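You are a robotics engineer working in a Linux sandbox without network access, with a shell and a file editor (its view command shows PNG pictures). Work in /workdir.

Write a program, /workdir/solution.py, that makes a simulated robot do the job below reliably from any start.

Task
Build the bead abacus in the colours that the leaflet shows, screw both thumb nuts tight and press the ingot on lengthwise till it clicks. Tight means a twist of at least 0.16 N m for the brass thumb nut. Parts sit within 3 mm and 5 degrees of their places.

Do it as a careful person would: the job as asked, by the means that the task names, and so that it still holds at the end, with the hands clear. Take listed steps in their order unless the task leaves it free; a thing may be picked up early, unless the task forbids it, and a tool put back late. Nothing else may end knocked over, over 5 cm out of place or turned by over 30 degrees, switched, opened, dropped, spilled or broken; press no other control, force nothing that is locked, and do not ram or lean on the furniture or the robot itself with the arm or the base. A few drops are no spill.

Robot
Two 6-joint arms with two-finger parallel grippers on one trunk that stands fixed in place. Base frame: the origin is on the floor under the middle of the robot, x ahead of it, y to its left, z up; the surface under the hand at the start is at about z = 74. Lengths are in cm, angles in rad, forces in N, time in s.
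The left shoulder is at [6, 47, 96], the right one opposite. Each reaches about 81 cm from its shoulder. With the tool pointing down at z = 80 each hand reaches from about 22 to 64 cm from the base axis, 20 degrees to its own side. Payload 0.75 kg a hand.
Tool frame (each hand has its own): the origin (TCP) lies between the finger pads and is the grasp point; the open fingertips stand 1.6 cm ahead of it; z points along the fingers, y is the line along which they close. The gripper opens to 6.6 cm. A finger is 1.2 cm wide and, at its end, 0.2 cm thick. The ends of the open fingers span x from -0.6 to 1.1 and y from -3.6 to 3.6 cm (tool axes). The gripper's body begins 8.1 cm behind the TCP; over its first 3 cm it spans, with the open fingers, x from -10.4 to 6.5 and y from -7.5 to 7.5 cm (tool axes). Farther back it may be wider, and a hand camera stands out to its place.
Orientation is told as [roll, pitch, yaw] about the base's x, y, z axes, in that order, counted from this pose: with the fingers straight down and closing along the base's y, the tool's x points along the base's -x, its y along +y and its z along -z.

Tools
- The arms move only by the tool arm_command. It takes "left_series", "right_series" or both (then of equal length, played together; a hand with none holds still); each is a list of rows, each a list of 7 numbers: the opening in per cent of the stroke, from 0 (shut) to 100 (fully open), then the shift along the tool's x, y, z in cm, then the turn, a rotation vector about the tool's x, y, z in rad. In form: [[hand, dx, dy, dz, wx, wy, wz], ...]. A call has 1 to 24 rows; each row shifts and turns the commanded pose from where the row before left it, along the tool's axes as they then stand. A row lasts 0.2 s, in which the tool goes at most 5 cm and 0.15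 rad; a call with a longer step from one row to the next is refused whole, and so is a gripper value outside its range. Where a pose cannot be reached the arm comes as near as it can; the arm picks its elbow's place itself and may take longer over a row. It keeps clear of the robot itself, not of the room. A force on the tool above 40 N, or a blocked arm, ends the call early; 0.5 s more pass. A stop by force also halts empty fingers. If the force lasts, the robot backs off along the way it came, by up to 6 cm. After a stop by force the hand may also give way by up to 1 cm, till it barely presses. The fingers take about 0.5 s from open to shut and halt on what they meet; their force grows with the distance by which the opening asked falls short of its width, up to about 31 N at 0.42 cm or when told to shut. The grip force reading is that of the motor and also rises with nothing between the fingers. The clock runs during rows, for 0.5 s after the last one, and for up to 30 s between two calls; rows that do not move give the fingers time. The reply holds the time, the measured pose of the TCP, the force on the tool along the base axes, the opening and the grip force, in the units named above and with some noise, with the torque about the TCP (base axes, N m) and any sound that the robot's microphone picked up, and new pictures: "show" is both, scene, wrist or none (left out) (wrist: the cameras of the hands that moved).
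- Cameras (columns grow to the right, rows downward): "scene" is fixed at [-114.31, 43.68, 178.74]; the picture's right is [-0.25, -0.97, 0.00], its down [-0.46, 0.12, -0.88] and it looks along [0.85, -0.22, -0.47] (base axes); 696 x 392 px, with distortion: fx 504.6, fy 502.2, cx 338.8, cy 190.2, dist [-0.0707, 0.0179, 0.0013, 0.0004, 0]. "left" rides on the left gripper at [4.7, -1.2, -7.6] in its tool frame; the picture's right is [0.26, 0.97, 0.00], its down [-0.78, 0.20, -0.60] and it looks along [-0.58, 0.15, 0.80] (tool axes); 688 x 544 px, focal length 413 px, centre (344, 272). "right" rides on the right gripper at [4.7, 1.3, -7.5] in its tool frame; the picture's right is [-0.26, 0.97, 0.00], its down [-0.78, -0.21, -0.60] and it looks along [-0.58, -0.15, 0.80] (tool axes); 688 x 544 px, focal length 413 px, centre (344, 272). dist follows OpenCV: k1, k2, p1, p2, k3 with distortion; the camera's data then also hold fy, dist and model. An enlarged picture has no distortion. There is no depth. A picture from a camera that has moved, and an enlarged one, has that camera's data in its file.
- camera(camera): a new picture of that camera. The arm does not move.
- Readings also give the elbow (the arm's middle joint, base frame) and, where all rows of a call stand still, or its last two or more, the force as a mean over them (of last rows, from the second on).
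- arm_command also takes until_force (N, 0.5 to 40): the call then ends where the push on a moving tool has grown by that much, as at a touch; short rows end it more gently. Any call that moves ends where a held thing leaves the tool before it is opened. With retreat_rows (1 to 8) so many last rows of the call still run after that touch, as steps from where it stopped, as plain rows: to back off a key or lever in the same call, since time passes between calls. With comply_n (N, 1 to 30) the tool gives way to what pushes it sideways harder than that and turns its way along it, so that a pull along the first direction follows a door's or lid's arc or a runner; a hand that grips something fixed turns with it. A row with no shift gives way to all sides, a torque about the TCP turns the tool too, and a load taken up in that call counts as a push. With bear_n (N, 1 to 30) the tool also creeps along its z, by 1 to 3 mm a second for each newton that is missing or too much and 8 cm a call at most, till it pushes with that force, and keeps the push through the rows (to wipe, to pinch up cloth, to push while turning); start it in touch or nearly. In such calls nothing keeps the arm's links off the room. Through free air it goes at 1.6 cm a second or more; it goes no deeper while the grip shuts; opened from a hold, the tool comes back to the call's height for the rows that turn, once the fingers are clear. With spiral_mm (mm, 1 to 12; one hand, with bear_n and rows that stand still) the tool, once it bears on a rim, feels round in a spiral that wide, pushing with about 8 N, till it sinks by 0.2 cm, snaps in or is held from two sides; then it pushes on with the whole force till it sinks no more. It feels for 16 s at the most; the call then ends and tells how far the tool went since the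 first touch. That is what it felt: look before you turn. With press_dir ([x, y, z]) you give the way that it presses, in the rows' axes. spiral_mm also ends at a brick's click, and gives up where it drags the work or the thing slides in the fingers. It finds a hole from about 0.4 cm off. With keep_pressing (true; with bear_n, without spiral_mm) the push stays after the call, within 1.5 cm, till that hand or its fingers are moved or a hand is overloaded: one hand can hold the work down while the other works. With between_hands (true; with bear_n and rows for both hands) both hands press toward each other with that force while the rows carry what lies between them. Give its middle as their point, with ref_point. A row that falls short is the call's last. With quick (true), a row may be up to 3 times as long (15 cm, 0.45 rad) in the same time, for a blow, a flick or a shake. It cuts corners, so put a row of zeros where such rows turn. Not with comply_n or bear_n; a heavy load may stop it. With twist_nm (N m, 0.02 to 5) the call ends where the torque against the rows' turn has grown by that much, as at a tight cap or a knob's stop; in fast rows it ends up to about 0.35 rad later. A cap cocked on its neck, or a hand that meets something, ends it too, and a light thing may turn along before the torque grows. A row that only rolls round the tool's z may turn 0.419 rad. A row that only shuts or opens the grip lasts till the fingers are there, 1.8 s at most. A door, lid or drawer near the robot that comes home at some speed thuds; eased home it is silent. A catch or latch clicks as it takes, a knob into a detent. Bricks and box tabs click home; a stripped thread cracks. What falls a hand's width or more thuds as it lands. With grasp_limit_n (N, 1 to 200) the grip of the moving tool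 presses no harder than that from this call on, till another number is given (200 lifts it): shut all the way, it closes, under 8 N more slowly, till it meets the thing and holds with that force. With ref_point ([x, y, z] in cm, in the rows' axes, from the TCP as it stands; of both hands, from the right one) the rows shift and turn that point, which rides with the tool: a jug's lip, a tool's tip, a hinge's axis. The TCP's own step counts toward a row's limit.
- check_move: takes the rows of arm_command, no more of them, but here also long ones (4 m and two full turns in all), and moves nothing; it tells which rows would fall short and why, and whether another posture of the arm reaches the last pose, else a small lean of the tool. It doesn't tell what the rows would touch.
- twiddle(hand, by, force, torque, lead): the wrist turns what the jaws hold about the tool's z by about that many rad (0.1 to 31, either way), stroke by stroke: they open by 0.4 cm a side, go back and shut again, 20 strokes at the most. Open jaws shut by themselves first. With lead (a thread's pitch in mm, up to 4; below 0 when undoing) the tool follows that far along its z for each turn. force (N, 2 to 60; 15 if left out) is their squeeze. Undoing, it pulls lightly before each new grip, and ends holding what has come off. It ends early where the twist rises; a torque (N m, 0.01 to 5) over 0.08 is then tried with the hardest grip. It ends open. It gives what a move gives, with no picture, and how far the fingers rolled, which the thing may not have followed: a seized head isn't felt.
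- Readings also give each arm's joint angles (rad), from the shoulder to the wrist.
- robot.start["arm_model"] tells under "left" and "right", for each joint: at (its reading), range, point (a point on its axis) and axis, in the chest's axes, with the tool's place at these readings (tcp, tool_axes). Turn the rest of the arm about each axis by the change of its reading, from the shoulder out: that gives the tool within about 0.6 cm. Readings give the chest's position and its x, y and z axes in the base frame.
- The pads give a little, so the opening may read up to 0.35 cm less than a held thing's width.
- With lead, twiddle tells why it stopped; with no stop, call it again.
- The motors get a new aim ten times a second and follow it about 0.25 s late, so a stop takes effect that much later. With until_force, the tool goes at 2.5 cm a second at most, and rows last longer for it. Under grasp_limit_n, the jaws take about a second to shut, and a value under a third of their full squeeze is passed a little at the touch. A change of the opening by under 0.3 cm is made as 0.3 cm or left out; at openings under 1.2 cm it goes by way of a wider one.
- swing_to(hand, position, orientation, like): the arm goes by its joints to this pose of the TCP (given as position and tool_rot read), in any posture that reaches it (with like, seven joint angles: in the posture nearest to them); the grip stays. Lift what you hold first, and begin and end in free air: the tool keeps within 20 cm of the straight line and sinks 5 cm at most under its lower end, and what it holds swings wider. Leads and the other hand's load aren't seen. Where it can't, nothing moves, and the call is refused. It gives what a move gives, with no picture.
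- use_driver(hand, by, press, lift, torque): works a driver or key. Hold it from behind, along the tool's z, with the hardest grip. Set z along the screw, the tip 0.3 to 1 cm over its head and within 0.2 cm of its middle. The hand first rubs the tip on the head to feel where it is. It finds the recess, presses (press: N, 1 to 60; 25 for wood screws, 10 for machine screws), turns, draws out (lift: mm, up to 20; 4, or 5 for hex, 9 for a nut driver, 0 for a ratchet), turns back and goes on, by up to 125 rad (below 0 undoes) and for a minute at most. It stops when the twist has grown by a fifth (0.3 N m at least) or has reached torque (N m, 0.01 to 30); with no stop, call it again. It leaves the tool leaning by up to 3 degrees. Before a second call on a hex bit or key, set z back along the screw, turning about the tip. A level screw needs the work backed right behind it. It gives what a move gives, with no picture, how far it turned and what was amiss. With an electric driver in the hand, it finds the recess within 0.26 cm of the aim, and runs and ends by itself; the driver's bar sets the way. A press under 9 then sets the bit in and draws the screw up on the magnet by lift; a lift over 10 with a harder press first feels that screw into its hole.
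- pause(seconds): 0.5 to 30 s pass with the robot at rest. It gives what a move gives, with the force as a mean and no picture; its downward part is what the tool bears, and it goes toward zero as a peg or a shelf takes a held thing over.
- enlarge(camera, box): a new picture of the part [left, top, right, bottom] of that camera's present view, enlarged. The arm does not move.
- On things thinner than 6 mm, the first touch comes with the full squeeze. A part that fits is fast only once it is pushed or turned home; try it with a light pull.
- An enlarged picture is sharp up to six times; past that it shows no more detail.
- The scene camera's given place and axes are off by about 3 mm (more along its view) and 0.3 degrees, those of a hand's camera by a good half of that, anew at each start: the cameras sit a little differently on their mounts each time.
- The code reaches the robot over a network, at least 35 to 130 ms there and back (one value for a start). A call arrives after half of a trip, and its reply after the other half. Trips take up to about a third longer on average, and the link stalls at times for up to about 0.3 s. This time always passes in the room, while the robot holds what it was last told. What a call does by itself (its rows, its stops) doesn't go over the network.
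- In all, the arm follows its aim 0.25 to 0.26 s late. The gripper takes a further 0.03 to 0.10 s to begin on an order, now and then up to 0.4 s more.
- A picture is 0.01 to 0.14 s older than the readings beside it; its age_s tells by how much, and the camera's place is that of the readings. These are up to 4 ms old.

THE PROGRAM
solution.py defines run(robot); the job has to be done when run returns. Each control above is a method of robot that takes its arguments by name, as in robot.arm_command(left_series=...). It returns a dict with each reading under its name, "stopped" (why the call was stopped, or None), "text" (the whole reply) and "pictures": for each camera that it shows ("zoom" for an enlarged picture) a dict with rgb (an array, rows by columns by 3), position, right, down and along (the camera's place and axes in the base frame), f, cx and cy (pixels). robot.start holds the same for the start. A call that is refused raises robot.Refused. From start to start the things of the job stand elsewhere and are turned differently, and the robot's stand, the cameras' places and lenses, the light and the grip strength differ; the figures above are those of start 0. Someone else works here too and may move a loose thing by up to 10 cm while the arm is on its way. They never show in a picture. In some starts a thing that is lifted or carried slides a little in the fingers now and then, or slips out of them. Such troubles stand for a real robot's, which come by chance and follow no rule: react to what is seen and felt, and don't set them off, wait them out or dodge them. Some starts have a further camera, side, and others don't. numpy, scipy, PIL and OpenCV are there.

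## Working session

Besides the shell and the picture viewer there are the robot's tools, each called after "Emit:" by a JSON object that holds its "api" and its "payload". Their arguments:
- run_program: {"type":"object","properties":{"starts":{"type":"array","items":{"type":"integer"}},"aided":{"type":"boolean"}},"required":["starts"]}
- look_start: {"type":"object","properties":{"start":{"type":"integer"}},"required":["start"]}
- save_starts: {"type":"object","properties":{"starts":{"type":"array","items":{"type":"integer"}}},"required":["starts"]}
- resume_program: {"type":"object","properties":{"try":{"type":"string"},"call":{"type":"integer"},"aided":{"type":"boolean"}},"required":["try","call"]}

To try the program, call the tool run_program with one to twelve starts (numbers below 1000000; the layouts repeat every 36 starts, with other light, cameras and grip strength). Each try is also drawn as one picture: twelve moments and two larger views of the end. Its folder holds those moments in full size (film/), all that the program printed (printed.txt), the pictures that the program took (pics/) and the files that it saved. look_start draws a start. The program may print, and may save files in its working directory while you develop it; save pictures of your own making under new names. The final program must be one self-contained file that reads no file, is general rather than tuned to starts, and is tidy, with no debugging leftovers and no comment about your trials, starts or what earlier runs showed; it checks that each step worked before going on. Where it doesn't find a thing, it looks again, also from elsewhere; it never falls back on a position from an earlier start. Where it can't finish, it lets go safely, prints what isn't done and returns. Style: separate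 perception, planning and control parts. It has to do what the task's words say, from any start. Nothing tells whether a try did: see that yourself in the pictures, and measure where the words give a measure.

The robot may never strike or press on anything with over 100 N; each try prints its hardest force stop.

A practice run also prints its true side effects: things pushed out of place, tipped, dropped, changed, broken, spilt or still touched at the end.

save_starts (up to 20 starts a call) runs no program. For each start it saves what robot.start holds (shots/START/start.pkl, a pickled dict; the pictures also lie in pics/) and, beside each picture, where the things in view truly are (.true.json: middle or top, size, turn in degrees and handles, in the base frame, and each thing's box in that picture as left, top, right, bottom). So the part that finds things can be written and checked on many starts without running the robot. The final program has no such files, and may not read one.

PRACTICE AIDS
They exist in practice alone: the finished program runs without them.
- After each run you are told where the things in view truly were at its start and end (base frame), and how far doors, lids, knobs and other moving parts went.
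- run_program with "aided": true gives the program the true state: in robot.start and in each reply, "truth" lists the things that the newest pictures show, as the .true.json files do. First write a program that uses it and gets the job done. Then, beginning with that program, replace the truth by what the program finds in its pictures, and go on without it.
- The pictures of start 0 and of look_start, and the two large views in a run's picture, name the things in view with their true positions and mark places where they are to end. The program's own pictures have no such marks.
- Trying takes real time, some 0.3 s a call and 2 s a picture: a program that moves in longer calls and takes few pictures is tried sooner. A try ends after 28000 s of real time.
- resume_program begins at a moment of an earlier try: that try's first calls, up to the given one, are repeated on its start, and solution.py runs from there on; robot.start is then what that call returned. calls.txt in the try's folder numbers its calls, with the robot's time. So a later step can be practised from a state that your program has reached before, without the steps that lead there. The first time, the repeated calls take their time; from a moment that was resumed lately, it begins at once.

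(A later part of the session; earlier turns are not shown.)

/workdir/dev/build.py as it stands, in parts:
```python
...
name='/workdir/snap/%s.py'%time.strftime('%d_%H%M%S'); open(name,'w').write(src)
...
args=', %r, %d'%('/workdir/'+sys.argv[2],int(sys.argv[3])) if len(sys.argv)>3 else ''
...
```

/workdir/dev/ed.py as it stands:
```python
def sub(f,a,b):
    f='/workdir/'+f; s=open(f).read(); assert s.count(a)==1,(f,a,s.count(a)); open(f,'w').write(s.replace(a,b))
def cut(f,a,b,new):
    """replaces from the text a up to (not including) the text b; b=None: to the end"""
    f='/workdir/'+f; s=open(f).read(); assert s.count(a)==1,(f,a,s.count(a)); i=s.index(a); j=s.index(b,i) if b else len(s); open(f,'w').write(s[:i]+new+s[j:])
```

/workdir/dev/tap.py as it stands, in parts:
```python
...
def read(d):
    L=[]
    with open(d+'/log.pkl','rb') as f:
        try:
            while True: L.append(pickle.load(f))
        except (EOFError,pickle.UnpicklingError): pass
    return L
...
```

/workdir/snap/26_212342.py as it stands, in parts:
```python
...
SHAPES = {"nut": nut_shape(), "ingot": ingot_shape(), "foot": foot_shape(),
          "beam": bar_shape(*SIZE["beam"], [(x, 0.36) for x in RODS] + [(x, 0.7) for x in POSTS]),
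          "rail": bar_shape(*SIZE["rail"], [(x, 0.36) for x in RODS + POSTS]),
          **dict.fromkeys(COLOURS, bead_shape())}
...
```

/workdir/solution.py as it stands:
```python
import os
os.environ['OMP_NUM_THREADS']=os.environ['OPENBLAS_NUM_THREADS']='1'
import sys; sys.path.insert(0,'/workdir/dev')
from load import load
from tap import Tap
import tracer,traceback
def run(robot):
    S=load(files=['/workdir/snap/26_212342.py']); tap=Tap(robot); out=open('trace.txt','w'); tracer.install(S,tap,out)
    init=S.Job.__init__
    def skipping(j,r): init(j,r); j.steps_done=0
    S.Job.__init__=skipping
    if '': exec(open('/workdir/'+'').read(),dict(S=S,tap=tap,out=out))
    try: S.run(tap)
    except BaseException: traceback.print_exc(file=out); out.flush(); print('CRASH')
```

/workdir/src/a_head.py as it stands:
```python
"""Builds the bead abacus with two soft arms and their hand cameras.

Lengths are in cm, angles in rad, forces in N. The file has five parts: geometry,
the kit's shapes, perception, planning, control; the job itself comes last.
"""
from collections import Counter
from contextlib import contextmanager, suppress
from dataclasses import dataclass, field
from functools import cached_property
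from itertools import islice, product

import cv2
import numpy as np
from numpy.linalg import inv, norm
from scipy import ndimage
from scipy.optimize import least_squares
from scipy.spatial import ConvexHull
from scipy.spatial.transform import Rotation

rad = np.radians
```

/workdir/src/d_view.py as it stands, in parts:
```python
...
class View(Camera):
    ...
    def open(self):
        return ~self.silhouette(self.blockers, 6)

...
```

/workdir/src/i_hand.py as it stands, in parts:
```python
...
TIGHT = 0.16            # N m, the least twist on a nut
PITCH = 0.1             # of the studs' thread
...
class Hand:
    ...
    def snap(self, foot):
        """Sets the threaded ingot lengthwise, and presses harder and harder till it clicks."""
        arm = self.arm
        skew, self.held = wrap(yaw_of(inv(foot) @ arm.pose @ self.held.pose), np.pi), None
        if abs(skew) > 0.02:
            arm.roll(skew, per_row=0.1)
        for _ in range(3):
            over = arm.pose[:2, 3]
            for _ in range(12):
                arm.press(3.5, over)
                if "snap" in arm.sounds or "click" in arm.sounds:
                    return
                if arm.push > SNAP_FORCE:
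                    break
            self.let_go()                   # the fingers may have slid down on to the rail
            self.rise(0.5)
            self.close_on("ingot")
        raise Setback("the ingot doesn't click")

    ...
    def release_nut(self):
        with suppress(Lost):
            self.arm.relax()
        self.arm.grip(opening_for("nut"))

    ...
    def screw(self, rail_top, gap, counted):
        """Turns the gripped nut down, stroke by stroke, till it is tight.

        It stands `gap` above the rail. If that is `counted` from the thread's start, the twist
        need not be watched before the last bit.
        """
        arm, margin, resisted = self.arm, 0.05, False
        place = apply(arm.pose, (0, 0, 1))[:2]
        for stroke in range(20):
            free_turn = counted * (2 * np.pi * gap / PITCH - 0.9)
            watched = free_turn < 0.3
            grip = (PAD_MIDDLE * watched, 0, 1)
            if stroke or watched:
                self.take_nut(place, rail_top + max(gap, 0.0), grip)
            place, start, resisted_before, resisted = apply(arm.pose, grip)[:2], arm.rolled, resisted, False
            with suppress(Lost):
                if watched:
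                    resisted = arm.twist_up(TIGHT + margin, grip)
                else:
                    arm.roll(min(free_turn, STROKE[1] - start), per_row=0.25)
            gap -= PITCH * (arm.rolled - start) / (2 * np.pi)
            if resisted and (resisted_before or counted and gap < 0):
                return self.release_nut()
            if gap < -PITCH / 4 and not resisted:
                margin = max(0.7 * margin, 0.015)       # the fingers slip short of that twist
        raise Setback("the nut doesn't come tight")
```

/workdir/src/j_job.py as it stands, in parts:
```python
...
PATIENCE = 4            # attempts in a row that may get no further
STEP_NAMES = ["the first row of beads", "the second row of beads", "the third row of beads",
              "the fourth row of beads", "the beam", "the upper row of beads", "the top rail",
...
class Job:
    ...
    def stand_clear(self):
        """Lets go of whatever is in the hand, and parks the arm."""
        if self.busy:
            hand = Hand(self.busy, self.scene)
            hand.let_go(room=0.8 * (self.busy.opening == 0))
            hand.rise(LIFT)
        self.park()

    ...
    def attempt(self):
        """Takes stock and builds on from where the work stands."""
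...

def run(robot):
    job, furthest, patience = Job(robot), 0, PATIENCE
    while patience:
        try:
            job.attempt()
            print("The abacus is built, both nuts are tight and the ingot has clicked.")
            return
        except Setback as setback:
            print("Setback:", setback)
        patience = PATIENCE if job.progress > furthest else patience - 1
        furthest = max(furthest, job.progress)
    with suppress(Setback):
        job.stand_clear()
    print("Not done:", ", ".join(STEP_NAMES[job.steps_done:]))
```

View /workdir/runs/025_start132/film.png

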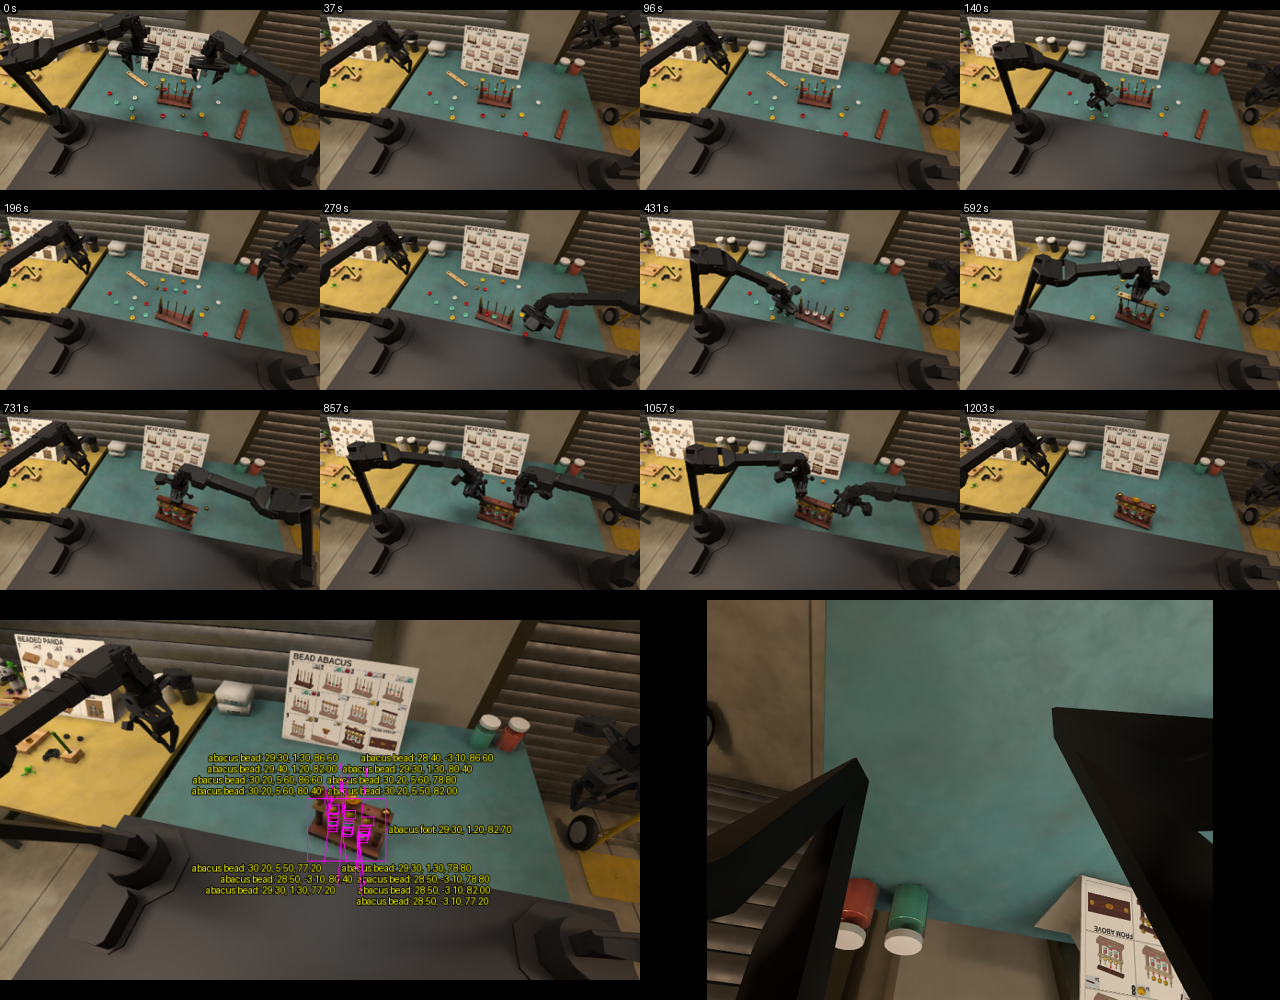

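```bash
cd /workdir && cat src/c_shapes.py src/e_finding.py
```

```text
# ---------------------------------------------------------------- the kit's shapes
# Every part has its origin in the middle of its underside and its length along x.


class Solid:
    """A convex body, given by its corners."""

    def __init__(self, corners):
        self.corners = np.asarray(corners, float)
        planes = ConvexHull(self.corners).equations
        self.planes = planes[np.unique(planes.round(3), axis=0, return_index=True)[1]]

    def hides(self, eye, points, margin=0.0):
        """Whether the body, grown by `margin`, lies between the eye and each point."""
        normal = self.planes[:, :3]
        outside = normal @ eye + self.planes[:, 3] - margin
        rate = (points - eye) @ normal.T
        with np.errstate(divide="ignore", invalid="ignore"):
            cut = -outside / rate
        enter = np.where(rate < 0, cut, 0).max(1)
        leave = np.where(rate >= 0, cut, 1).min(1)
        return np.maximum(enter, 0) < np.minimum(leave, 0.995)


@dataclass
class Shape:
    """Convex bodies, and closed lines on upward faces (holes, rims) that show as edges."""
    solids: list
    rims: list = field(default_factory=list)


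def circle(radius, z, x=0.0, count=24):
    angle = np.arange(count) * 2 * np.pi / count
    return np.stack([x + radius * np.cos(angle), radius * np.sin(angle), np.full(count, z)], 1)


def turned(profile, x=0.0, count=24):
    return Solid(np.vstack([circle(radius, z, x, count) for radius, z in profile]))


def rectangle(length, width, z):
    return np.array([[i * length / 2, j * width / 2, z]
                     for i, j in ((1, 1), (-1, 1), (-1, -1), (1, -1))])


def bar_shape(length, width, height, holes):
    top = rectangle(length, width, height)
    return Shape([Solid(np.vstack([rectangle(length, width, 0), top]))],
                 [circle(radius, height, x) for x, radius in holes])


RODS = (-4.4, 0.0, 4.4)
POSTS = (-8.3, 8.3)
PIN_TOP = {-8.3: 17.4, -4.4: 16.4, 0.0: 17.4, 4.4: 16.4, 8.3: 17.4}
FOOT_SIZE = (20.5, 7.5, 2.4)
BEAM_SEAT, RAIL_SEAT, RAIL_TOP = 10.6, 15.2, 16.6
FULL_OPENING = 6.6

COLOURS = ("red", "green", "white", "yellow")
BARS = ("beam", "rail")
ROUND = (*COLOURS, "nut")
SMALL = (*ROUND, "ingot")
FASTENED = ("nut", "ingot")
SIZE = {"nut": (2.3, 2.3, 2.2), "ingot": (4.0, 2.6, 2.4), "foot": FOOT_SIZE,
        "beam": (19.6, 2.7, 1.2), "rail": (20.5, 3.0, 1.4),
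        **{colour: (2.8, 2.8, 1.6) for colour in COLOURS}}


def corner_of(kind):
    return 1.1 if kind in SMALL else 0.0


def bead_shape():
    side = [(0.85, 0.0), (1.24, 0.18), (1.39, 0.45)]
    return Shape([turned(side + [(radius, 1.6 - z) for radius, z in side], count=32)],
                 [circle(0.35, 1.45)])


def nut_shape():
    return Shape([turned([(1.15, 0.0), (1.15, 1.25), (0.87, 1.7), (0.5, 2.07), (0.05, 2.2)])])


def ingot_shape():
    rim = circle(1.0, 0.0, count=32)
    rim = rim * [1.96, 1.31, 0] + (1.61 + 0.57 * rim[:, :1] ** 2) * UP
    return Shape([Solid(np.vstack([rim, circle(1.05, 1.1)])), turned([(0.93, 0.0), (1.05, 1.1)])])


def foot_shape():
    solids = [Solid(np.vstack([rectangle(*FOOT_SIZE[:2], 0), rectangle(*FOOT_SIZE)]))]
    for x, top in PIN_TOP.items():
        root = RAIL_SEAT if x in POSTS else FOOT_SIZE[2]
        solids.append(turned([(0.29, root), (0.29, top - 0.25), (0.16, top)], x, 16))
    for x in POSTS:
        solids += [turned([(1.05, FOOT_SIZE[2]), (1.05, BEAM_SEAT)], x),
                   turned([(0.645, BEAM_SEAT), (0.645, RAIL_SEAT - 0.15), (0.52, RAIL_SEAT)], x)]
    return Shape(solids)


SHAPES = {"nut": nut_shape(), "ingot": ingot_shape(), "foot": foot_shape(),
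          "beam": bar_shape(*SIZE["beam"], [(x, 0.36) for x in RODS] + [(x, 0.7) for x in POSTS]),
          "rail": bar_shape(*SIZE["rail"], [(x, 0.36) for x in RODS + POSTS]),
          **dict.fromkeys(COLOURS, bead_shape())}


# The leaflet's origin is in the middle of its lower front edge; it leans back along y.
SHEET_SIZE = (42.1, 30.4)
SHEET = pose(R=about(0, rad(60.4)))
SHEET_CORNERS = apply(SHEET, rectangle(*SHEET_SIZE, 0) + [0, SHEET_SIZE[1] / 2, 0])
SHEET_SHAPE = Shape([Solid([*SHEET_CORNERS, [0, 10, 13]])])
LEAFLET = Solid([*SHEET_CORNERS, [-21, 21, 0], [21, 21, 0]])


def finger_shape(opening):
    """Both fingers in the tool frame."""
    corners = np.array([[0.85, -0.015, 1.53], [-0.15, -0.015, 1.53], [0.756, 0.195, 1.755],
                        [-2.707, 0.696, -5.5], [-2.707, 2.5, -5.5],
                        [2.236, 3.291, -5.5], [2.236, 0.5, -5.5]]) + [0, opening / 2, 0]
    return Shape([Solid(corners), Solid(corners * [1, -1, 1])])
# ---------------------------------------------------------------- perception: finding parts

TINTS = {"red": ((2.0, 0.17, -1.6), (1.2, 0.04, -0.9)),         # from matt to glaring
         "green": ((-0.38, -0.16, 0.44), (-0.16, -0.07, 0.33)),
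         "white": ((0.35, -0.03, 0.62), (0.16, 0.05, 0.25)),
         "yellow": ((0.5, -2.0, 0.38), (0.24, -0.55, 0.28)),
         "nut": ((0.52, -1.25, -0.65), (0.37, -0.8, -0.6)),
         "ingot": ((0.66, -2.0, -0.1), (0.63, -1.1, -0.17)),
         "beam": ((0.52, -0.38, 0.38), (0.2, -0.19, 0.35)),
         "rail": ((0.85, -0.22, -0.55), (0.31, 0.0, 0.15)),
         "table": ((-0.1, 0.03, -1.2), (0.0, 0.0, 0.1))}


@dataclass(eq=False)
class Part:
    kind: str
    pose: np.ndarray

    @property
    def body(self):
        return SHAPES[self.kind], self.pose

    @property
    def xy(self):
        return self.pose[:2, 3]

    @property
    def middle(self):
        return apply(self.pose, UP * SIZE[self.kind][2] / 2)

    @property
    def outline(self):
        """Points close together on its footprint."""
        length, width, _ = SIZE[self.kind]
        local = grid(np.linspace(-length / 2, length / 2, int(length) + 1),
                     np.linspace(-width / 2, width / 2, int(width) + 1), [0.0])
        return apply(self.pose, local)[:, :2]

    def gap(self, xy):
        return outline_gap(xy, self.pose, SIZE[self.kind], corner_of(self.kind))


def on_table(shift, turn=0.0):
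    """The freedom of something that lies flat."""
    return np.array([shift, shift, 0, 0, 0, turn])


def tint_gaps(tints, kinds):
    """How far each tint lies from the range of each of these materials."""
    scale = np.array([0.07, 0.08, 0.2])
    matt, glaring = (np.array([TINTS[kind][end] for kind in kinds]) / scale for end in (0, 1))
    off, span = np.clip(tints, -2, 2)[..., None, :] / scale - matt, glaring - matt
    share = np.clip((off * span).sum(-1) / (span**2).sum(-1), 0, 1)
    return norm(off - share[..., None] * span, axis=-1)


def material(views, body, kinds=tuple(TINTS)):
    """Which material shows where the body should be; None if that can't be seen."""
    tints = np.vstack([view.tint[view.silhouette([body], -2) & view.open] for view in views])
    if len(tints) < 30:
        return None
    return kinds[tint_gaps(np.median(tints.astype(float), 0), kinds).argmin()]


class Plan:
    """Views laid over one another on one level, as if seen from straight above."""
    CELL = 0.3
    XY = np.stack(np.meshgrid(np.arange(10, 88, CELL), np.arange(-72, 72, CELL), indexing="ij"), -1)

    def __init__(self, views, z, tall=()):
        points = np.dstack([self.XY, np.full(self.XY.shape[:2], z)])
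        seen, bare = np.zeros((2, *self.XY.shape[:2]))
        for view in views:
            pixels = view.project(points)
            steep = norm(self.XY - view.eye[:2], axis=-1) < 1.4 * (view.eye[2] - z)
            unhidden = np.uint8(view.open & ~view.silhouette(tall, 3))
            shown = steep & view.inside(pixels) & (view.sample(unhidden, pixels) > 0)
            seen += shown
            bare += shown * view.sample(np.float32(view.bare), pixels)
        self.bare = bare > 0.3 * seen
        self.covered = (seen > 0) & ~self.bare

    @classmethod
    def cell(cls, xy):
        index = np.rint((np.asarray(xy) - cls.XY[0, 0]) / cls.CELL).astype(int)
        return tuple(np.moveaxis(np.clip(index, 0, np.subtract(cls.XY.shape[:2], 1)), -1, 0))

    @classmethod
    def distance_to(cls, cells):
        return cv2.distanceTransform(np.uint8(~cells), cv2.DIST_L2, 5) * cls.CELL

    def search(self, size, yaws, least, corner=0.0):
        """Places (x, y, yaw) where that outline is covered with bare table round it, best first."""
        steps = np.arange(-(reach := int((norm(size[:2]) / 2 + 1.5) / self.CELL)), reach + 1)
        patch = np.stack(np.meshgrid(steps, steps, indexing="ij"), -1) * self.CELL
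        evidence = np.float32(self.covered) - self.bare
        best, best_yaw = np.full((2, *evidence.shape), -2.0)
        for yaw in yaws:
            gap = outline_gap(patch, upright(0, 0, 0, yaw), size, corner)
            inner, band = gap < -0.3, (gap > 0.6) & (gap < 1.3)
            score = cv2.filter2D(evidence, -1, inner / inner.sum() - band / band.sum(),
                                 borderType=cv2.BORDER_CONSTANT)
            score = cv2.GaussianBlur(score, (0, 0), 0.8)
            best_yaw[score > best] = yaw
            best = np.maximum(best, score)
        places = []
        while best.max() > least and len(places) < 40:
            peak = np.unravel_index(best.argmax(), best.shape)
            places.append((*self.XY[peak], best_yaw[peak]))
            taken = upright(*self.XY[peak], 0, best_yaw[peak])
            best[outline_gap(self.XY, taken, size, corner) < 0.9] = -2
        return places


def spot_small_parts(view, table):
    """The beads, nuts and ingots that one view shows."""
    parts = []
    for x, y, _ in Plan([view], table + 0.9).search((2.4, 2.4), [0.0], 1.1, corner=1.2):
        kind = material([view], (SHAPES["nut"], upright(x, y, table - 0.2)))
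        if kind in SMALL:
            yaws = np.arange(4) * np.pi / 4 if kind == "ingot" else [0.0]
            fits = [fit_pose(view, SHAPES[kind], upright(x, y, table, yaw),
                             on_table(0.5, 0.5 * (kind == "ingot")), spread=3) for yaw in yaws]
            fit = max(fits, key=lambda fit: fit.support)
            if fit.support > 0.55:
                parts.append(Part(kind, fit.pose))
    return parts


def camera_mount(pictures, told_mount):
    """The camera's true place on the gripper, from where it sees the open fingers."""
    freedom = np.array([0.1, 0.1, 0.15, 0.003, 0.003, 0.003])
    fits = [fit_pose(View(picture, told_mount), finger_shape(FULL_OPENING), np.eye(4), freedom,
                     spread=14) for picture in pictures]
    good = np.array([fit.pose for fit in fits if fit.support > max(f.support for f in fits) - 0.05])
    turn = np.median(rotation_vector(good[:, :3, :3]), 0)
    return inv(pose(np.median(good[:, :3, 3], 0), rotation(turn))) @ told_mount


def calibrate(shots, table):
    """Joint offsets for which all the pictures agree on where the small parts lie.

    A shot is (arm model, camera mount, joint readings, view). Returns the offsets by arm
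    model, or None if the pictures have too little in common.
    """
    models = list(dict.fromkeys(shot[0] for shot in shots))
    seen = [(i, part) for i, shot in enumerate(shots) for part in spot_small_parts(shot[3], table)]
    if len(seen) < 20:
        return None
    source, kinds = np.array([i for i, _ in seen]), np.array([part.kind for _, part in seen])
    rays = np.array([apply(inv(shots[i][3].frame), part.middle) for i, part in seen])
    levels = np.array([part.middle[2] for _, part in seen])
    first, second = np.nonzero((kinds[:, None] == kinds) & (source[:, None] < source))
    noise = np.hypot(*norm(rays, axis=1)[[first, second]]) / 250
    likely = np.tile(rad([1.0, 1.0, 1.0, 2.5, 1.0, 2.5]), len(models))

    def gaps(offsets):
        by_model = dict(zip(models, offsets.reshape(-1, 6)))
        frames = np.array([model.forward(q + by_model[model]) @ mount
                           for model, mount, q, _ in shots])[source]
        ways = np.einsum("nij,nj->ni", frames[:, :3, :3], rays)
        spots = frames[:, :2, 3] + ways[:, :2] * ((levels - frames[:, 2, 3]) / ways[:, 2])[:, None]
        return spots[first] - spots[second]

    offsets = np.zeros(len(likely))
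    for scale in np.geomspace(3.0, 0.4, 16):
        miss = gaps(offsets)
        slope = np.stack([(gaps(offsets + step) - miss).ravel() / 1e-5
                          for step in 1e-5 * np.eye(len(offsets))], 1)
        match = np.exp(-0.5 * (miss**2).sum(1) / scale**2)
        weight = np.repeat(match / (noise**2 + (scale - 0.4) ** 2) / 3, 2)
        offsets -= np.linalg.solve((slope.T * weight) @ slope + np.diag(likely**-2),
                                   (slope.T * weight) @ miss.ravel() + offsets / likely**2)
    matched = np.concatenate([source[first[match > 0.3]], source[second[match > 0.3]]])
    if min(sum(shots[i][0] is model for i in matched) for model in models) < 25:
        return None
    return dict(zip(models, offsets.reshape(-1, 6)))
```

```bash
cd /workdir && python3 dev/build.py && cat > dev/lint.py <<'E'
import ast,re,collections
s=open('/workdir/solution.py').read(); t=ast.parse(s)
used=collections.Counter()
for n in ast.walk(t):
    if isinstance(n,ast.Name) and isinstance(n.ctx,ast.Load): used[n.id]+=1
    if isinstance(n,ast.Attribute) and isinstance(n.ctx,ast.Load): used[n.attr]+=1
for n in ast.walk(t):
    if isinstance(n,(ast.FunctionDef,ast.ClassDef)) and not used[n.name] and not n.name.startswith('__'): print('unused def',n.name)
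    if isinstance(n,(ast.Import,ast.ImportFrom)):
        for a in n.names:
            if not used[a.asname or a.name]: print('unused import',a.name)
    if isinstance(n,ast.Attribute) and isinstance(n.ctx,ast.Store) and not used[n.attr]: print('unused attr',n.attr)
    if isinstance(n,ast.Name) and isinstance(n.ctx,ast.Store) and not used[n.id] and n.id!='_': print('unused name',n.id)
    if isinstance(n,ast.FunctionDef):
        loads={m.id for m in ast.walk(n) if isinstance(m,ast.Name) and isinstance(m.ctx,ast.Load)}
        for m in ast.walk(n):
            if isinstance(m,ast.Name) and isinstance(m.ctx,ast.Store) and m.id not in loads and m.id!='_': print('unused local',n.name,m.id)
        for a in n.args.args:
            if a.arg not in loads and a.arg not in('self','cls'): print('unused arg',n.name,a.arg)
import builtins
defined=set(dir(builtins))|{n.id for n in ast.walk(t) if isinstance(n,ast.Name) and isinstance(n.ctx,ast.Store)}|{n.name for n in ast.walk(t) if isinstance(n,(ast.FunctionDef,ast.ClassDef,ast.ExceptHandler))}|{n.arg for n in ast.walk(t) if isinstance(n,ast.arg)}|{n.asname or n.name for n in ast.walk(t) if isinstance(n,ast.alias)}
print('undefined',{n.id for n in ast.walk(t) if isinstance(n,ast.Name)}-defined)
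print('long lines',[(i+1,len(l)) for i,l in enumerate(s.splitlines()) if len(l)>110])
E
python3 dev/lint.py; python3 - <<'E'
import sys,glob,collections,re; sys.path.insert(0,'/workdir/dev')
from tap import *
for d in sorted(glob.glob('runs/02[45]_*')):
    L=read(d); print(d[5:],dict(collections.Counter(l for n,a,r in L if isinstance(r,dict) for l in r.get('text','').splitlines() if l.startswith('heard'))))
E
```

```text
final 2170 lines
unused import least_squares
unused def run
undefined set()
long lines []
024_start123 {'heard: thud': 10, 'heard: snap': 1}
024_start125 {'heard: thud': 7, 'heard: snap': 1}
024_start127 {'heard: thud': 7, 'heard: snap': 1}
024_start128 {'heard: thud': 6, 'heard: snap': 1}
024_start129 {'heard: thud': 8}
024_start130 {'heard: thud': 8, 'heard: snap': 1}
025_start128 {'heard: thud': 7, 'heard: snap': 1}
025_start129 {'heard: thud': 6, 'heard: snap': 1}
025_start132 {'heard: thud': 7, 'heard: snap': 1}
025_start133 {'heard: thud': 7, 'heard: snap': 1}
025_start134 {'heard: thud': 9, 'heard: snap': 1}
025_start135 {'heard: thud': 8, 'heard: snap': 1}
```

```bash
cd /workdir && python3 - <<'E'
import sys; sys.path.insert(0,'dev')
from ed import *
sub('src/a_head.py','from scipy.optimize import least_squares\n','')
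sub('src/e_finding.py','''    @property
    def body(self):
        return SHAPES[self.kind], self.pose

''','')
f='src/i_hand.py'
sub(f,'''        arm, margin, resisted = self.arm, 0.05, False
''','''        arm, margin, resisted, first_gap = self.arm, 0.05, False, gap
''')
sub(f,'''                return self.release_nut()
''','''                print(f"A nut is tight at {TIGHT + margin:.3f} N m, {(first_gap - gap) / PITCH:.2f} turns on.")
                return self.release_nut()
''')
sub(f,'''                if "snap" in arm.sounds or "click" in arm.sounds:
                    return
''','''                if "snap" in arm.sounds or "click" in arm.sounds:
                    print("The ingot has clicked.")
                    return
''')
f='src/j_job.py'
cut(f,'def run(robot):',None,'''def run(robot):
    job, furthest, patience = Job(robot), 0, PATIENCE
    while patience:
        try:
            job.attempt()
            print("The abacus is built.")
            return
        except (Setback, *UNUSABLE_DATA) as setback:
            print("Setback:", setback)
        patience = PATIENCE if job.progress > furthest else patience - 1
        furthest = max(furthest, job.progress)
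    with suppress(Setback, *UNUSABLE_DATA):
        job.stand_clear()
    print("Not done:", ", ".join(STEP_NAMES[job.steps_done:]) or "parking the arms")
''')
sub(f,'''STEP_NAMES = [''','''UNUSABLE_DATA = (ValueError, IndexError, ArithmeticError, cv2.error)    # raised by a hopeless picture
STEP_NAMES = [''')
E
grep -n "\.body" src/*.py; python3 dev/build.py && python3 dev/lint.py && python3 tmp/u5.py | tail -2; python3 -c "import numpy as np; print(np.linalg.LinAlgError.__mro__)"; grep -n '#' solution.py | grep -v -e '# ------' | cut -c1-150
```

```text
final 2168 lines
unused def run
undefined set()
long lines [(1959, 111)]
A nut is tight at 0.195 N m, 1.53 turns on.
cum 39.576357224634506
(<class 'numpy.linalg.LinAlgError'>, <class 'ValueError'>, <class 'Exception'>, <class 'BaseException'>, <class 'object'>)
24:DOWN = np.diag([-1.0, 1.0, -1.0])       # tool axes with the fingers straight down
101:    JOINTS = [0, 1, 3, 4, 5, 6]         # the readings hold one unused entry
153:# Every part has its origin in the middle of its underside and its length along x.
257:# The leaflet's origin is in the middle of its lower front edge; it leans back along y.
289:        self.blockers = list(blockers)      # (shape, pose) of what stands in the way
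417:    support: float = 0.0        # share of the expected edges that were found in place
418:    count: int = 0              # how many edge points were in view
455:TINTS = {"red": ((2.0, 0.17, -1.6), (1.2, 0.04, -0.9)),         # from matt to glaring
630:# Where on the sheet the bead steps show the middle one of their three new beads.
748:        self.mounted = earlier.mounted if earlier else []   # parts on the foot, posed in its frame
749:        self.misses = earlier.misses if earlier else []     # tool poses that led to a setback
783:        self.to_clutter = {3.0: Plan.distance_to(opened(strange, 1.2)),     # by likely height
789:NEARLY_UPRIGHT = np.array([0.4, 0.4, 0.15, 0.005, 0.005, 0.03])     # likely error of the foot's pose
1021:LOOK_BACK = 6.0                 # how far the hand stands back from a part to look at it
1022:LIFT = 4.0                      # how far a part is lifted straight up
1023:GIRTH, SAFE_GIRTH = 3.0, 4.2    # the abacus's thickness, and that with room for a misplaced foot
1024:STROKE = (-2.8, 2.6)            # the wrist's roll at the start and the end of a stroke on a nut
1391:    PLAY = np.array([0.0055, 0.0113, 0.0072, 0.003, 0.001, 0.0055])     # half the friction band
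1393:    STIFFNESS = np.array([130.0, 260.0, 230.0, 60.0, 80.0, 15.0])       # N m per rad
1402:        self.offsets = np.zeros(6)          # true joint angles minus their readings
1403:        self.bias = np.zeros(6)             # how far they trail beyond sag and friction
1408:        self.mount = self.told_mount        # the camera in the tool frame
1411:    # readings
1456:    # commands
1612:TIGHT = 0.16            # N m, the least twist on a nut
1613:PITCH = 0.1             # of the studs' thread
1614:THREAD = 0.6            # how far a nut goes down its stud till it meets the rail
1615:PAD_MIDDLE = 0.3        # along the tool's x; a nut that is twisted hard rolls out of any other grip
1616:SNAP_FORCE = 28.0       # N, the hardest push on the ingot
1624:        self.rings = rings          # the room that the other arm takes, if it isn't parked
1625:        self.held = None            # the part in the fingers, with its pose in the tool frame
1668:    # picking up and setting down
1712:        if part.kind in BARS:               # one that lies askew swings into line with the fingers
1736:    # putting parts on the pins
1854:            self.let_go()                   # the fingers may have slid down on to the rail
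1859:    # screwing
1962:                margin = max(0.7 * margin, 0.015)       # the fingers slip short of that twist
1969:KIT_SIZE = 20           # loose parts: fifteen beads, beam, rail, two nuts and the ingot
1970:PATIENCE = 4            # attempts in a row that may get no further
1971:UNUSABLE_DATA = (ValueError, IndexError, ArithmeticError, cv2.error)    # raised by a hopeless picture
1981:        self.busy = None            # the one arm that isn't parked
2014:    # taking stock
2095:    # building
```

```bash
cd /workdir && python3 - <<'E'
import sys; sys.path.insert(0,'dev')
from ed import *
sub('src/i_hand.py','''                print(f"A nut is tight at {TIGHT + margin:.3f} N m, {(first_gap - gap) / PITCH:.2f} turns on.")
''','''                turns = (first_gap - gap) / PITCH
                print(f"A nut is tight at {TIGHT + margin:.3f} N m after {turns:.2f} turns.")
''')
E
python3 dev/build.py && python3 dev/lint.py && cp solution.py snap/final_v1.py
```

```text
final 2169 lines
unused def run
undefined set()
long lines []
```

Emit:
{"api": "run_program", "payload": {"starts": [1001,2010,3019,4029,5002,6012]}}

```text
start 1001: the program ran to its end; ended at 1302 s after 785 calls; force stops 0; side effects: none; picture: runs/026_start1001/film.png
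truly, at the start (base frame, cm): abacus foot middle [39.3, -12.4, 82.7], turned 101.0 degrees; abacus bead middle [33.4, 24.0, 74.8], turned 18.0 degrees; abacus bead middle [39.9, 4.9, 74.8], turned 45.0 degrees; abacus bead middle [22.5, 1.0, 74.8], turned 71.0 degrees; abacus bead middle [36.1, -37.9, 74.8], turned 57.0 degrees; abacus bead middle [27.0, -6.0, 74.8], turned -13.0 degrees; abacus bead middle [41.6, -42.2, 74.8], turned 176.0 degrees; abacus bead middle [50.4, 13.1, 74.8], turned -53.0 degrees; abacus bead middle [27.7, 17.0, 74.8], turned 122.0 degrees; abacus bead middle [21.3, 24.0, 74.8], turned -174.0 degrees; abacus bead middle [23.8, -33.6, 74.8], turned -12.0 degrees; abacus bead middle [30.4, -0.6, 74.8], turned 11.0 degrees; abacus bead middle [23.5, -17.0, 74.8], turned 53.0 degrees; abacus bead middle [39.7, 33.1, 74.8], turned 172.0 degrees; abacus bead middle [46.7, -34.8, 74.8], turned 80.0 degrees; abacus bead middle [27.5, 8.2, 74.8], turned -35.0 degrees
truly, at the end (base frame, cm): abacus foot middle [28.4, -0.2, 82.7], turned 103.0 degrees; abacus bead middle [27.5, 4.1, 77.2], turned 0.0 degrees; abacus bead middle [27.5, 4.1, 80.4], turned 27.0 degrees; abacus bead middle [29.5, -4.4, 77.2], turned 82.0 degrees; abacus bead middle [28.5, -0.2, 80.4], turned 94.0 degrees; abacus bead middle [28.5, -0.2, 78.8], turned 4.0 degrees; abacus bead middle [29.4, -4.5, 78.8], turned -129.0 degrees; abacus bead middle [28.5, -0.1, 77.2], turned -68.0 degrees; abacus bead middle [27.5, 4.1, 78.8], turned 180.0 degrees; abacus bead middle [28.4, -0.2, 82.0], turned -58.0 degrees; abacus bead middle [27.5, 4.2, 82.0], turned -84.0 degrees; abacus bead middle [29.4, -4.5, 80.4], turned 6.0 degrees; abacus bead middle [29.4, -4.5, 82.0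], turned -66.0 degrees; abacus bead middle [28.4, -0.2, 86.6], turned 139.0 degrees; abacus bead middle [27.5, 4.1, 86.6], turned -177.0 degrees; abacus bead middle [29.4, -4.5, 86.6], turned -6.0 degrees
A nut is tight at 0.210 N m after 6.20 turns.
A nut is tight at 0.210 N m after 6.23 turns.
The ingot has clicked.
The abacus is built.

start 2010: the program ran to its end; ended at 1206 s after 745 calls; force stops 0; side effects: none; picture: runs/026_start2010/film.png
truly, at the start (base frame, cm): abacus foot middle [39.1, 16.2, 82.7], turned -88.0 degrees; abacus bead middle [22.9, 2.1, 74.8], turned 134.0 degrees; abacus bead middle [43.1, 33.3, 74.8], turned 163.0 degrees; abacus bead middle [29.3, 35.9, 74.8], turned 15.0 degrees; abacus bead middle [38.0, -17.8, 74.8], turned 102.0 degrees; abacus bead middle [50.7, 9.3, 74.8], turned 97.0 degrees; abacus bead middle [44.8, 1.5, 74.8], turned 169.0 degrees; abacus bead middle [50.3, 18.5, 74.8], turned 60.0 degrees; abacus bead middle [34.4, 53.6, 74.8], turned -45.0 degrees; abacus bead middle [37.3, 1.4, 74.8], turned 6.0 degrees; abacus bead middle [26.2, -18.5, 74.8], turned -3.0 degrees; abacus bead middle [30.8, -6.2, 74.8], turned 142.0 degrees; abacus bead middle [56.7, 8.8, 74.8], turned -108.0 degrees; abacus bead middle [38.1, -5.5, 74.8], turned -113.0 degrees; abacus bead middle [55.5, 26.0, 74.8], turned 177.0 degrees; abacus beam middle [54.8, 47.3, 74.6], turned 138.0 degrees
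truly, at the end (base frame, cm): abacus foot middle [26.8, 0.2, 82.7], turned -88.0 degrees; abacus bead middle [26.9, -4.2, 80.4], turned 175.0 degrees; abacus bead middle [26.9, -4.2, 82.0], turned -140.0 degrees; abacus bead middle [26.6, 4.6, 78.8], turned -176.0 degrees; abacus bead middle [26.6, 4.6, 82.0], turned 71.0 degrees; abacus bead middle [26.9, -4.2, 78.8], turned -172.0 degrees; abacus bead middle [26.6, 4.6, 80.4], turned 26.0 degrees; abacus bead middle [26.8, 0.2, 80.4], turned -123.0 degrees; abacus bead middle [26.8, 0.2, 78.8], turned 13.0 degrees; abacus bead middle [26.8, 0.2, 82.0], turned 57.0 degrees; abacus bead middle [26.9, -4.2, 77.2], turned 129.0 degrees; abacus bead middle [26.8, 0.2, 86.6], turned -133.0 degrees; abacus bead middle [27.0, -4.2, 86.6], turned -94.0 degrees; abacus bead middle [26.6, 4.6, 86.6], turned 149.0 degrees; abacus beam middle [26.8, 0.2, 85.2], turned 92.0 degrees; abacus top rail middle [26.8, 0.3, 89.9], turned 92.0 degrees
A nut is tight at 0.210 N m after 6.17 turns.
A nut is tight at 0.210 N m after 6.26 turns.
The ingot has clicked.
The abacus is built.

start 3019: the program ran to its end; ended at 1356 s after 861 calls; force stops 0; side effects: none; picture: runs/026_start3019/film.png
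truly, at the start (base frame, cm): abacus foot middle [48.3, -13.4, 82.7], turned -86.0 degrees; abacus bead middle [46.9, 15.4, 74.8], turned -144.0 degrees; abacus bead middle [39.3, -4.8, 74.8], turned 106.0 degrees; abacus bead middle [59.7, 3.5, 74.8], turned -1.0 degrees; abacus bead middle [46.8, -35.7, 74.8], turned -76.0 degrees; abacus bead middle [49.3, 31.1, 74.8], turned 108.0 degrees; abacus bead middle [39.9, -26.7, 74.8], turned 31.0 degrees; abacus bead middle [46.8, 4.1, 74.8], turned 35.0 degrees; abacus bead middle [33.1, -2.6, 74.8], turned -114.0 degrees; abacus bead middle [33.3, 30.1, 74.8], turned 105.0 degrees; abacus bead middle [46.7, -41.9, 74.8], turned -52.0 degrees; abacus bead middle [66.9, -39.9, 74.8], turned -46.0 degrees; abacus bead middle [32.8, -30.1, 74.8], turned 91.0 degrees; abacus bead middle [34.3, 4.4, 74.8], turned 44.0 degrees; abacus bead middle [34.1, 20.3, 74.8], turned 20.0 degrees; abacus beam middle [63.6, 17.1, 74.6], turned -96.0 degrees
truly, at the end (base frame, cm): abacus foot middle [32.7, 1.2, 82.7], turned -93.0 degrees; abacus bead middle [32.9, 5.6, 77.2], turned 180.0 degrees; abacus bead middle [32.9, 5.6, 82.0], turned 54.0 degrees; abacus bead middle [32.6, 1.2, 80.4], turned -7.0 degrees; abacus bead middle [32.9, 5.6, 78.8], turned -116.0 degrees; abacus bead middle [32.6, 1.2, 82.0], turned 161.0 degrees; abacus bead middle [32.6, 1.2, 78.8], turned -58.0 degrees; abacus bead middle [32.9, 5.6, 80.4], turned 9.0 degrees; abacus bead middle [32.4, -3.2, 82.0], turned 107.0 degrees; abacus bead middle [33.0, 5.6, 86.6], turned 115.0 degrees; abacus bead middle [32.4, -3.2, 86.6], turned 73.0 degrees; abacus bead middle [32.7, 1.2, 86.6], turned 46.0 degrees; abacus beam middle [32.7, 1.2, 85.2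], turned -93.0 degrees; abacus top rail middle [32.6, 1.3, 89.9], turned -93.0 degrees; brass thumb nut middle [32.2, -7.1, 91.7], turned -69.0 degrees; brass thumb nut middle [33.1, 9.5, 91.7], turned 167.0 degrees
Setback: the fingers didn't close on the red
A nut is tight at 0.210 N m after 6.20 turns.
Setback: the right hand doesn't get to where it should
A nut is tight at 0.210 N m after 6.14 turns.
The ingot has clicked.
The abacus is built.

start 4029: the program ran to its end; ended at 1393 s after 848 calls; force stops 0; side effects: none; picture: runs/026_start4029/film.png
truly, at the start (base frame, cm): abacus foot middle [48.0, -6.2, 82.7], turned -90.0 degrees; abacus bead middle [32.7, 1.6, 74.8], turned -132.0 degrees; abacus bead middle [60.9, 6.5, 74.8], turned 161.0 degrees; abacus bead middle [40.3, 10.0, 74.8], turned 174.0 degrees; abacus bead middle [59.2, -15.9, 74.8], turned -35.0 degrees; abacus bead middle [26.4, 12.3, 74.8], turned -141.0 degrees; abacus bead middle [47.6, -23.0, 74.8], turned 129.0 degrees; abacus bead middle [40.4, -15.2, 74.8], turned -134.0 degrees; abacus bead middle [30.3, 24.5, 74.8], turned 38.0 degrees; abacus bead middle [32.2, 17.7, 74.8], turned -140.0 degrees; abacus bead middle [32.2, -18.2, 74.8], turned -45.0 degrees; abacus bead middle [60.6, -1.8, 74.8], turned -66.0 degrees; abacus bead middle [25.6, -13.0, 74.8], turned 132.0 degrees; abacus bead middle [38.5, -0.8, 74.8], turned -77.0 degrees; abacus bead middle [66.3, -17.2, 74.8], turned -134.0 degrees; abacus bead middle [61.0, 18.3, 74.8], turned 15.0 degrees
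truly, at the end (base frame, cm): abacus foot middle [27.5, 0.4, 82.7], turned -88.0 degrees; abacus bead middle [27.6, -4.0, 77.2], turned -144.0 degrees; abacus bead middle [27.3, 4.8, 80.4], turned 123.0 degrees; abacus bead middle [27.3, 4.8, 77.2], turned -165.0 degrees; abacus bead middle [27.6, -4.0, 78.8], turned -13.0 degrees; abacus bead middle [27.4, 0.4, 78.8], turned 174.0 degrees; abacus bead middle [27.4, 0.4, 80.4], turned 129.0 degrees; abacus bead middle [27.6, -4.1, 80.4], turned -120.0 degrees; abacus bead middle [27.3, 4.8, 78.8], turned 24.0 degrees; abacus bead middle [27.4, 0.4, 77.2], turned -168.0 degrees; abacus bead middle [27.3, 4.8, 82.0], turned -74.0 degrees; abacus bead middle [27.4, 0.4, 82.0], turned 80.0 degrees; abacus bead middle [27.6, -4.0, 82.0], turned -89.0 degrees; abacus bead middle [27.4, 0.4, 86.6], turned -42.0 degrees; abacus bead middle [27.6, -4.0, 86.6], turned -86.0 degrees; abacus bead middle [27.4, 4.8, 86.6], turned -16.0 degrees
Setback: the nut part isn't where it was
A nut is tight at 0.210 N m after 6.14 turns.
A nut is tight at 0.210 N m after 6.21 turns.
The ingot has clicked.
The abacus is built.

start 5002: the program ran to its end; ended at 1421 s after 900 calls; force stops 0; side effects: none; picture: runs/026_start5002/film.png
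truly, at the start (base frame, cm): abacus foot middle [46.0, -8.0, 82.7], turned -90.0 degrees; abacus bead middle [40.7, 28.1, 74.8], turned -168.0 degrees; abacus bead middle [33.5, 0.7, 74.8], turned 142.0 degrees; abacus bead middle [33.8, 18.4, 74.8], turned -71.0 degrees; abacus bead middle [54.3, -9.4, 74.8], turned 94.0 degrees; abacus bead middle [26.8, 10.9, 74.8], turned -54.0 degrees; abacus bead middle [62.5, -17.8, 74.8], turned 82.0 degrees; abacus bead middle [32.8, -11.5, 74.8], turned -94.0 degrees; abacus bead middle [41.2, 22.9, 74.8], turned -9.0 degrees; abacus bead middle [26.1, -10.1, 74.8], turned 119.0 degrees; abacus bead middle [37.8, -50.5, 74.8], turned 142.0 degrees; abacus bead middle [38.6, -20.4, 74.8], turned 162.0 degrees; abacus bead middle [33.9, 6.5, 74.8], turned -78.0 degrees; abacus bead middle [64.0, 10.1, 74.8], turned 27.0 degrees; abacus bead middle [29.3, -19.4, 74.8], turned 130.0 degrees; abacus bead middle [46.2, 21.5, 74.8], turned -174.0 degrees
truly, at the end (base frame, cm): abacus foot middle [29.0, 0.1, 82.7], turned -80.0 degrees; abacus bead middle [28.2, 4.5, 82.0], turned 133.0 degrees; abacus bead middle [29.1, 0.1, 77.2], turned 138.0 degrees; abacus bead middle [28.2, 4.4, 77.2], turned -87.0 degrees; abacus bead middle [28.2, 4.4, 78.8], turned 123.0 degrees; abacus bead middle [29.8, -4.3, 82.0], turned -73.0 degrees; abacus bead middle [29.8, -4.2, 78.8], turned 122.0 degrees; abacus bead middle [28.2, 4.5, 80.4], turned -120.0 degrees; abacus bead middle [29.0, 0.1, 80.4], turned -30.0 degrees; abacus bead middle [29.0, 0.1, 82.0], turned -150.0 degrees; abacus bead middle [29.0, 0.1, 78.8], turned -134.0 degrees; abacus bead middle [29.8, -4.2, 80.4], turned 124.0 degrees; abacus bead middle [29.8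, -4.2, 77.2], turned -69.0 degrees; abacus bead middle [29.8, -4.3, 86.6], turned -6.0 degrees; abacus bead middle [28.2, 4.4, 86.6], turned 93.0 degrees; abacus bead middle [29.0, 0.1, 86.6], turned 152.0 degrees
Setback: the fingers didn't close on the white
A nut is tight at 0.210 N m after 6.25 turns.
Setback: the nut part doesn't show between the fingers
A nut is tight at 0.210 N m after 6.20 turns.
The ingot has clicked.
The abacus is built.

start 6012: the program ran to its end; ended at 1273 s after 772 calls; force stops 0; side effects: none; picture: runs/026_start6012/film.png
truly, at the start (base frame, cm): abacus foot middle [54.7, 5.4, 82.7], turned -84.0 degrees; abacus bead middle [38.4, 35.6, 74.8], turned 176.0 degrees; abacus bead middle [66.4, 24.1, 74.8], turned 33.0 degrees; abacus bead middle [54.0, 20.3, 74.8], turned 172.0 degrees; abacus bead middle [46.6, -21.2, 74.8], turned 9.0 degrees; abacus bead middle [30.9, 5.1, 74.8], turned -126.0 degrees; abacus bead middle [56.1, -31.6, 74.8], turned -112.0 degrees; abacus bead middle [36.1, 14.1, 74.8], turned -91.0 degrees; abacus bead middle [49.4, 43.2, 74.8], turned -76.0 degrees; abacus bead middle [53.3, 31.7, 74.8], turned 44.0 degrees; abacus bead middle [33.1, -4.4, 74.8], turned -127.0 degrees; abacus bead middle [45.8, -11.6, 74.8], turned -10.0 degrees; abacus bead middle [31.4, -23.7, 74.8], turned 20.0 degrees; abacus bead middle [46.1, 1.3, 74.8], turned -72.0 degrees; abacus bead middle [39.7, -19.6, 74.8], turned 80.0 degrees; abacus bead middle [44.3, 30.9, 74.8], turned 25.0 degrees
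truly, at the end (base frame, cm): abacus foot middle [32.2, -0.1, 82.7], turned -94.0 degrees; abacus bead middle [32.2, -0.1, 78.8], turned 144.0 degrees; abacus bead middle [32.5, 4.3, 80.4], turned 1.0 degrees; abacus bead middle [32.5, 4.3, 77.2], turned 148.0 degrees; abacus bead middle [32.2, -0.1, 80.4], turned 35.0 degrees; abacus bead middle [31.9, -4.5, 77.2], turned -114.0 degrees; abacus bead middle [31.9, -4.5, 78.8], turned -74.0 degrees; abacus bead middle [32.2, -0.1, 82.0], turned -82.0 degrees; abacus bead middle [32.5, 4.2, 78.8], turned -75.0 degrees; abacus bead middle [32.2, -0.1, 77.2], turned -2.0 degrees; abacus bead middle [31.9, -4.6, 82.0], turned -117.0 degrees; abacus bead middle [31.9, -4.5, 80.4], turned 1.0 degrees; abacus bead middle [32.5, 4.3, 82.0], turned -55.0 degrees; abacus bead middle [32.2, -0.1, 86.6], turned -90.0 degrees; abacus bead middle [31.9, -4.5, 86.6], turned 135.0 degrees; abacus bead middle [32.5, 4.2, 86.6], turned -67.0 degrees
A nut is tight at 0.210 N m after 6.19 turns.
A nut is tight at 0.210 N m after 6.14 turns.
The ingot has clicked.
The abacus is built.
```

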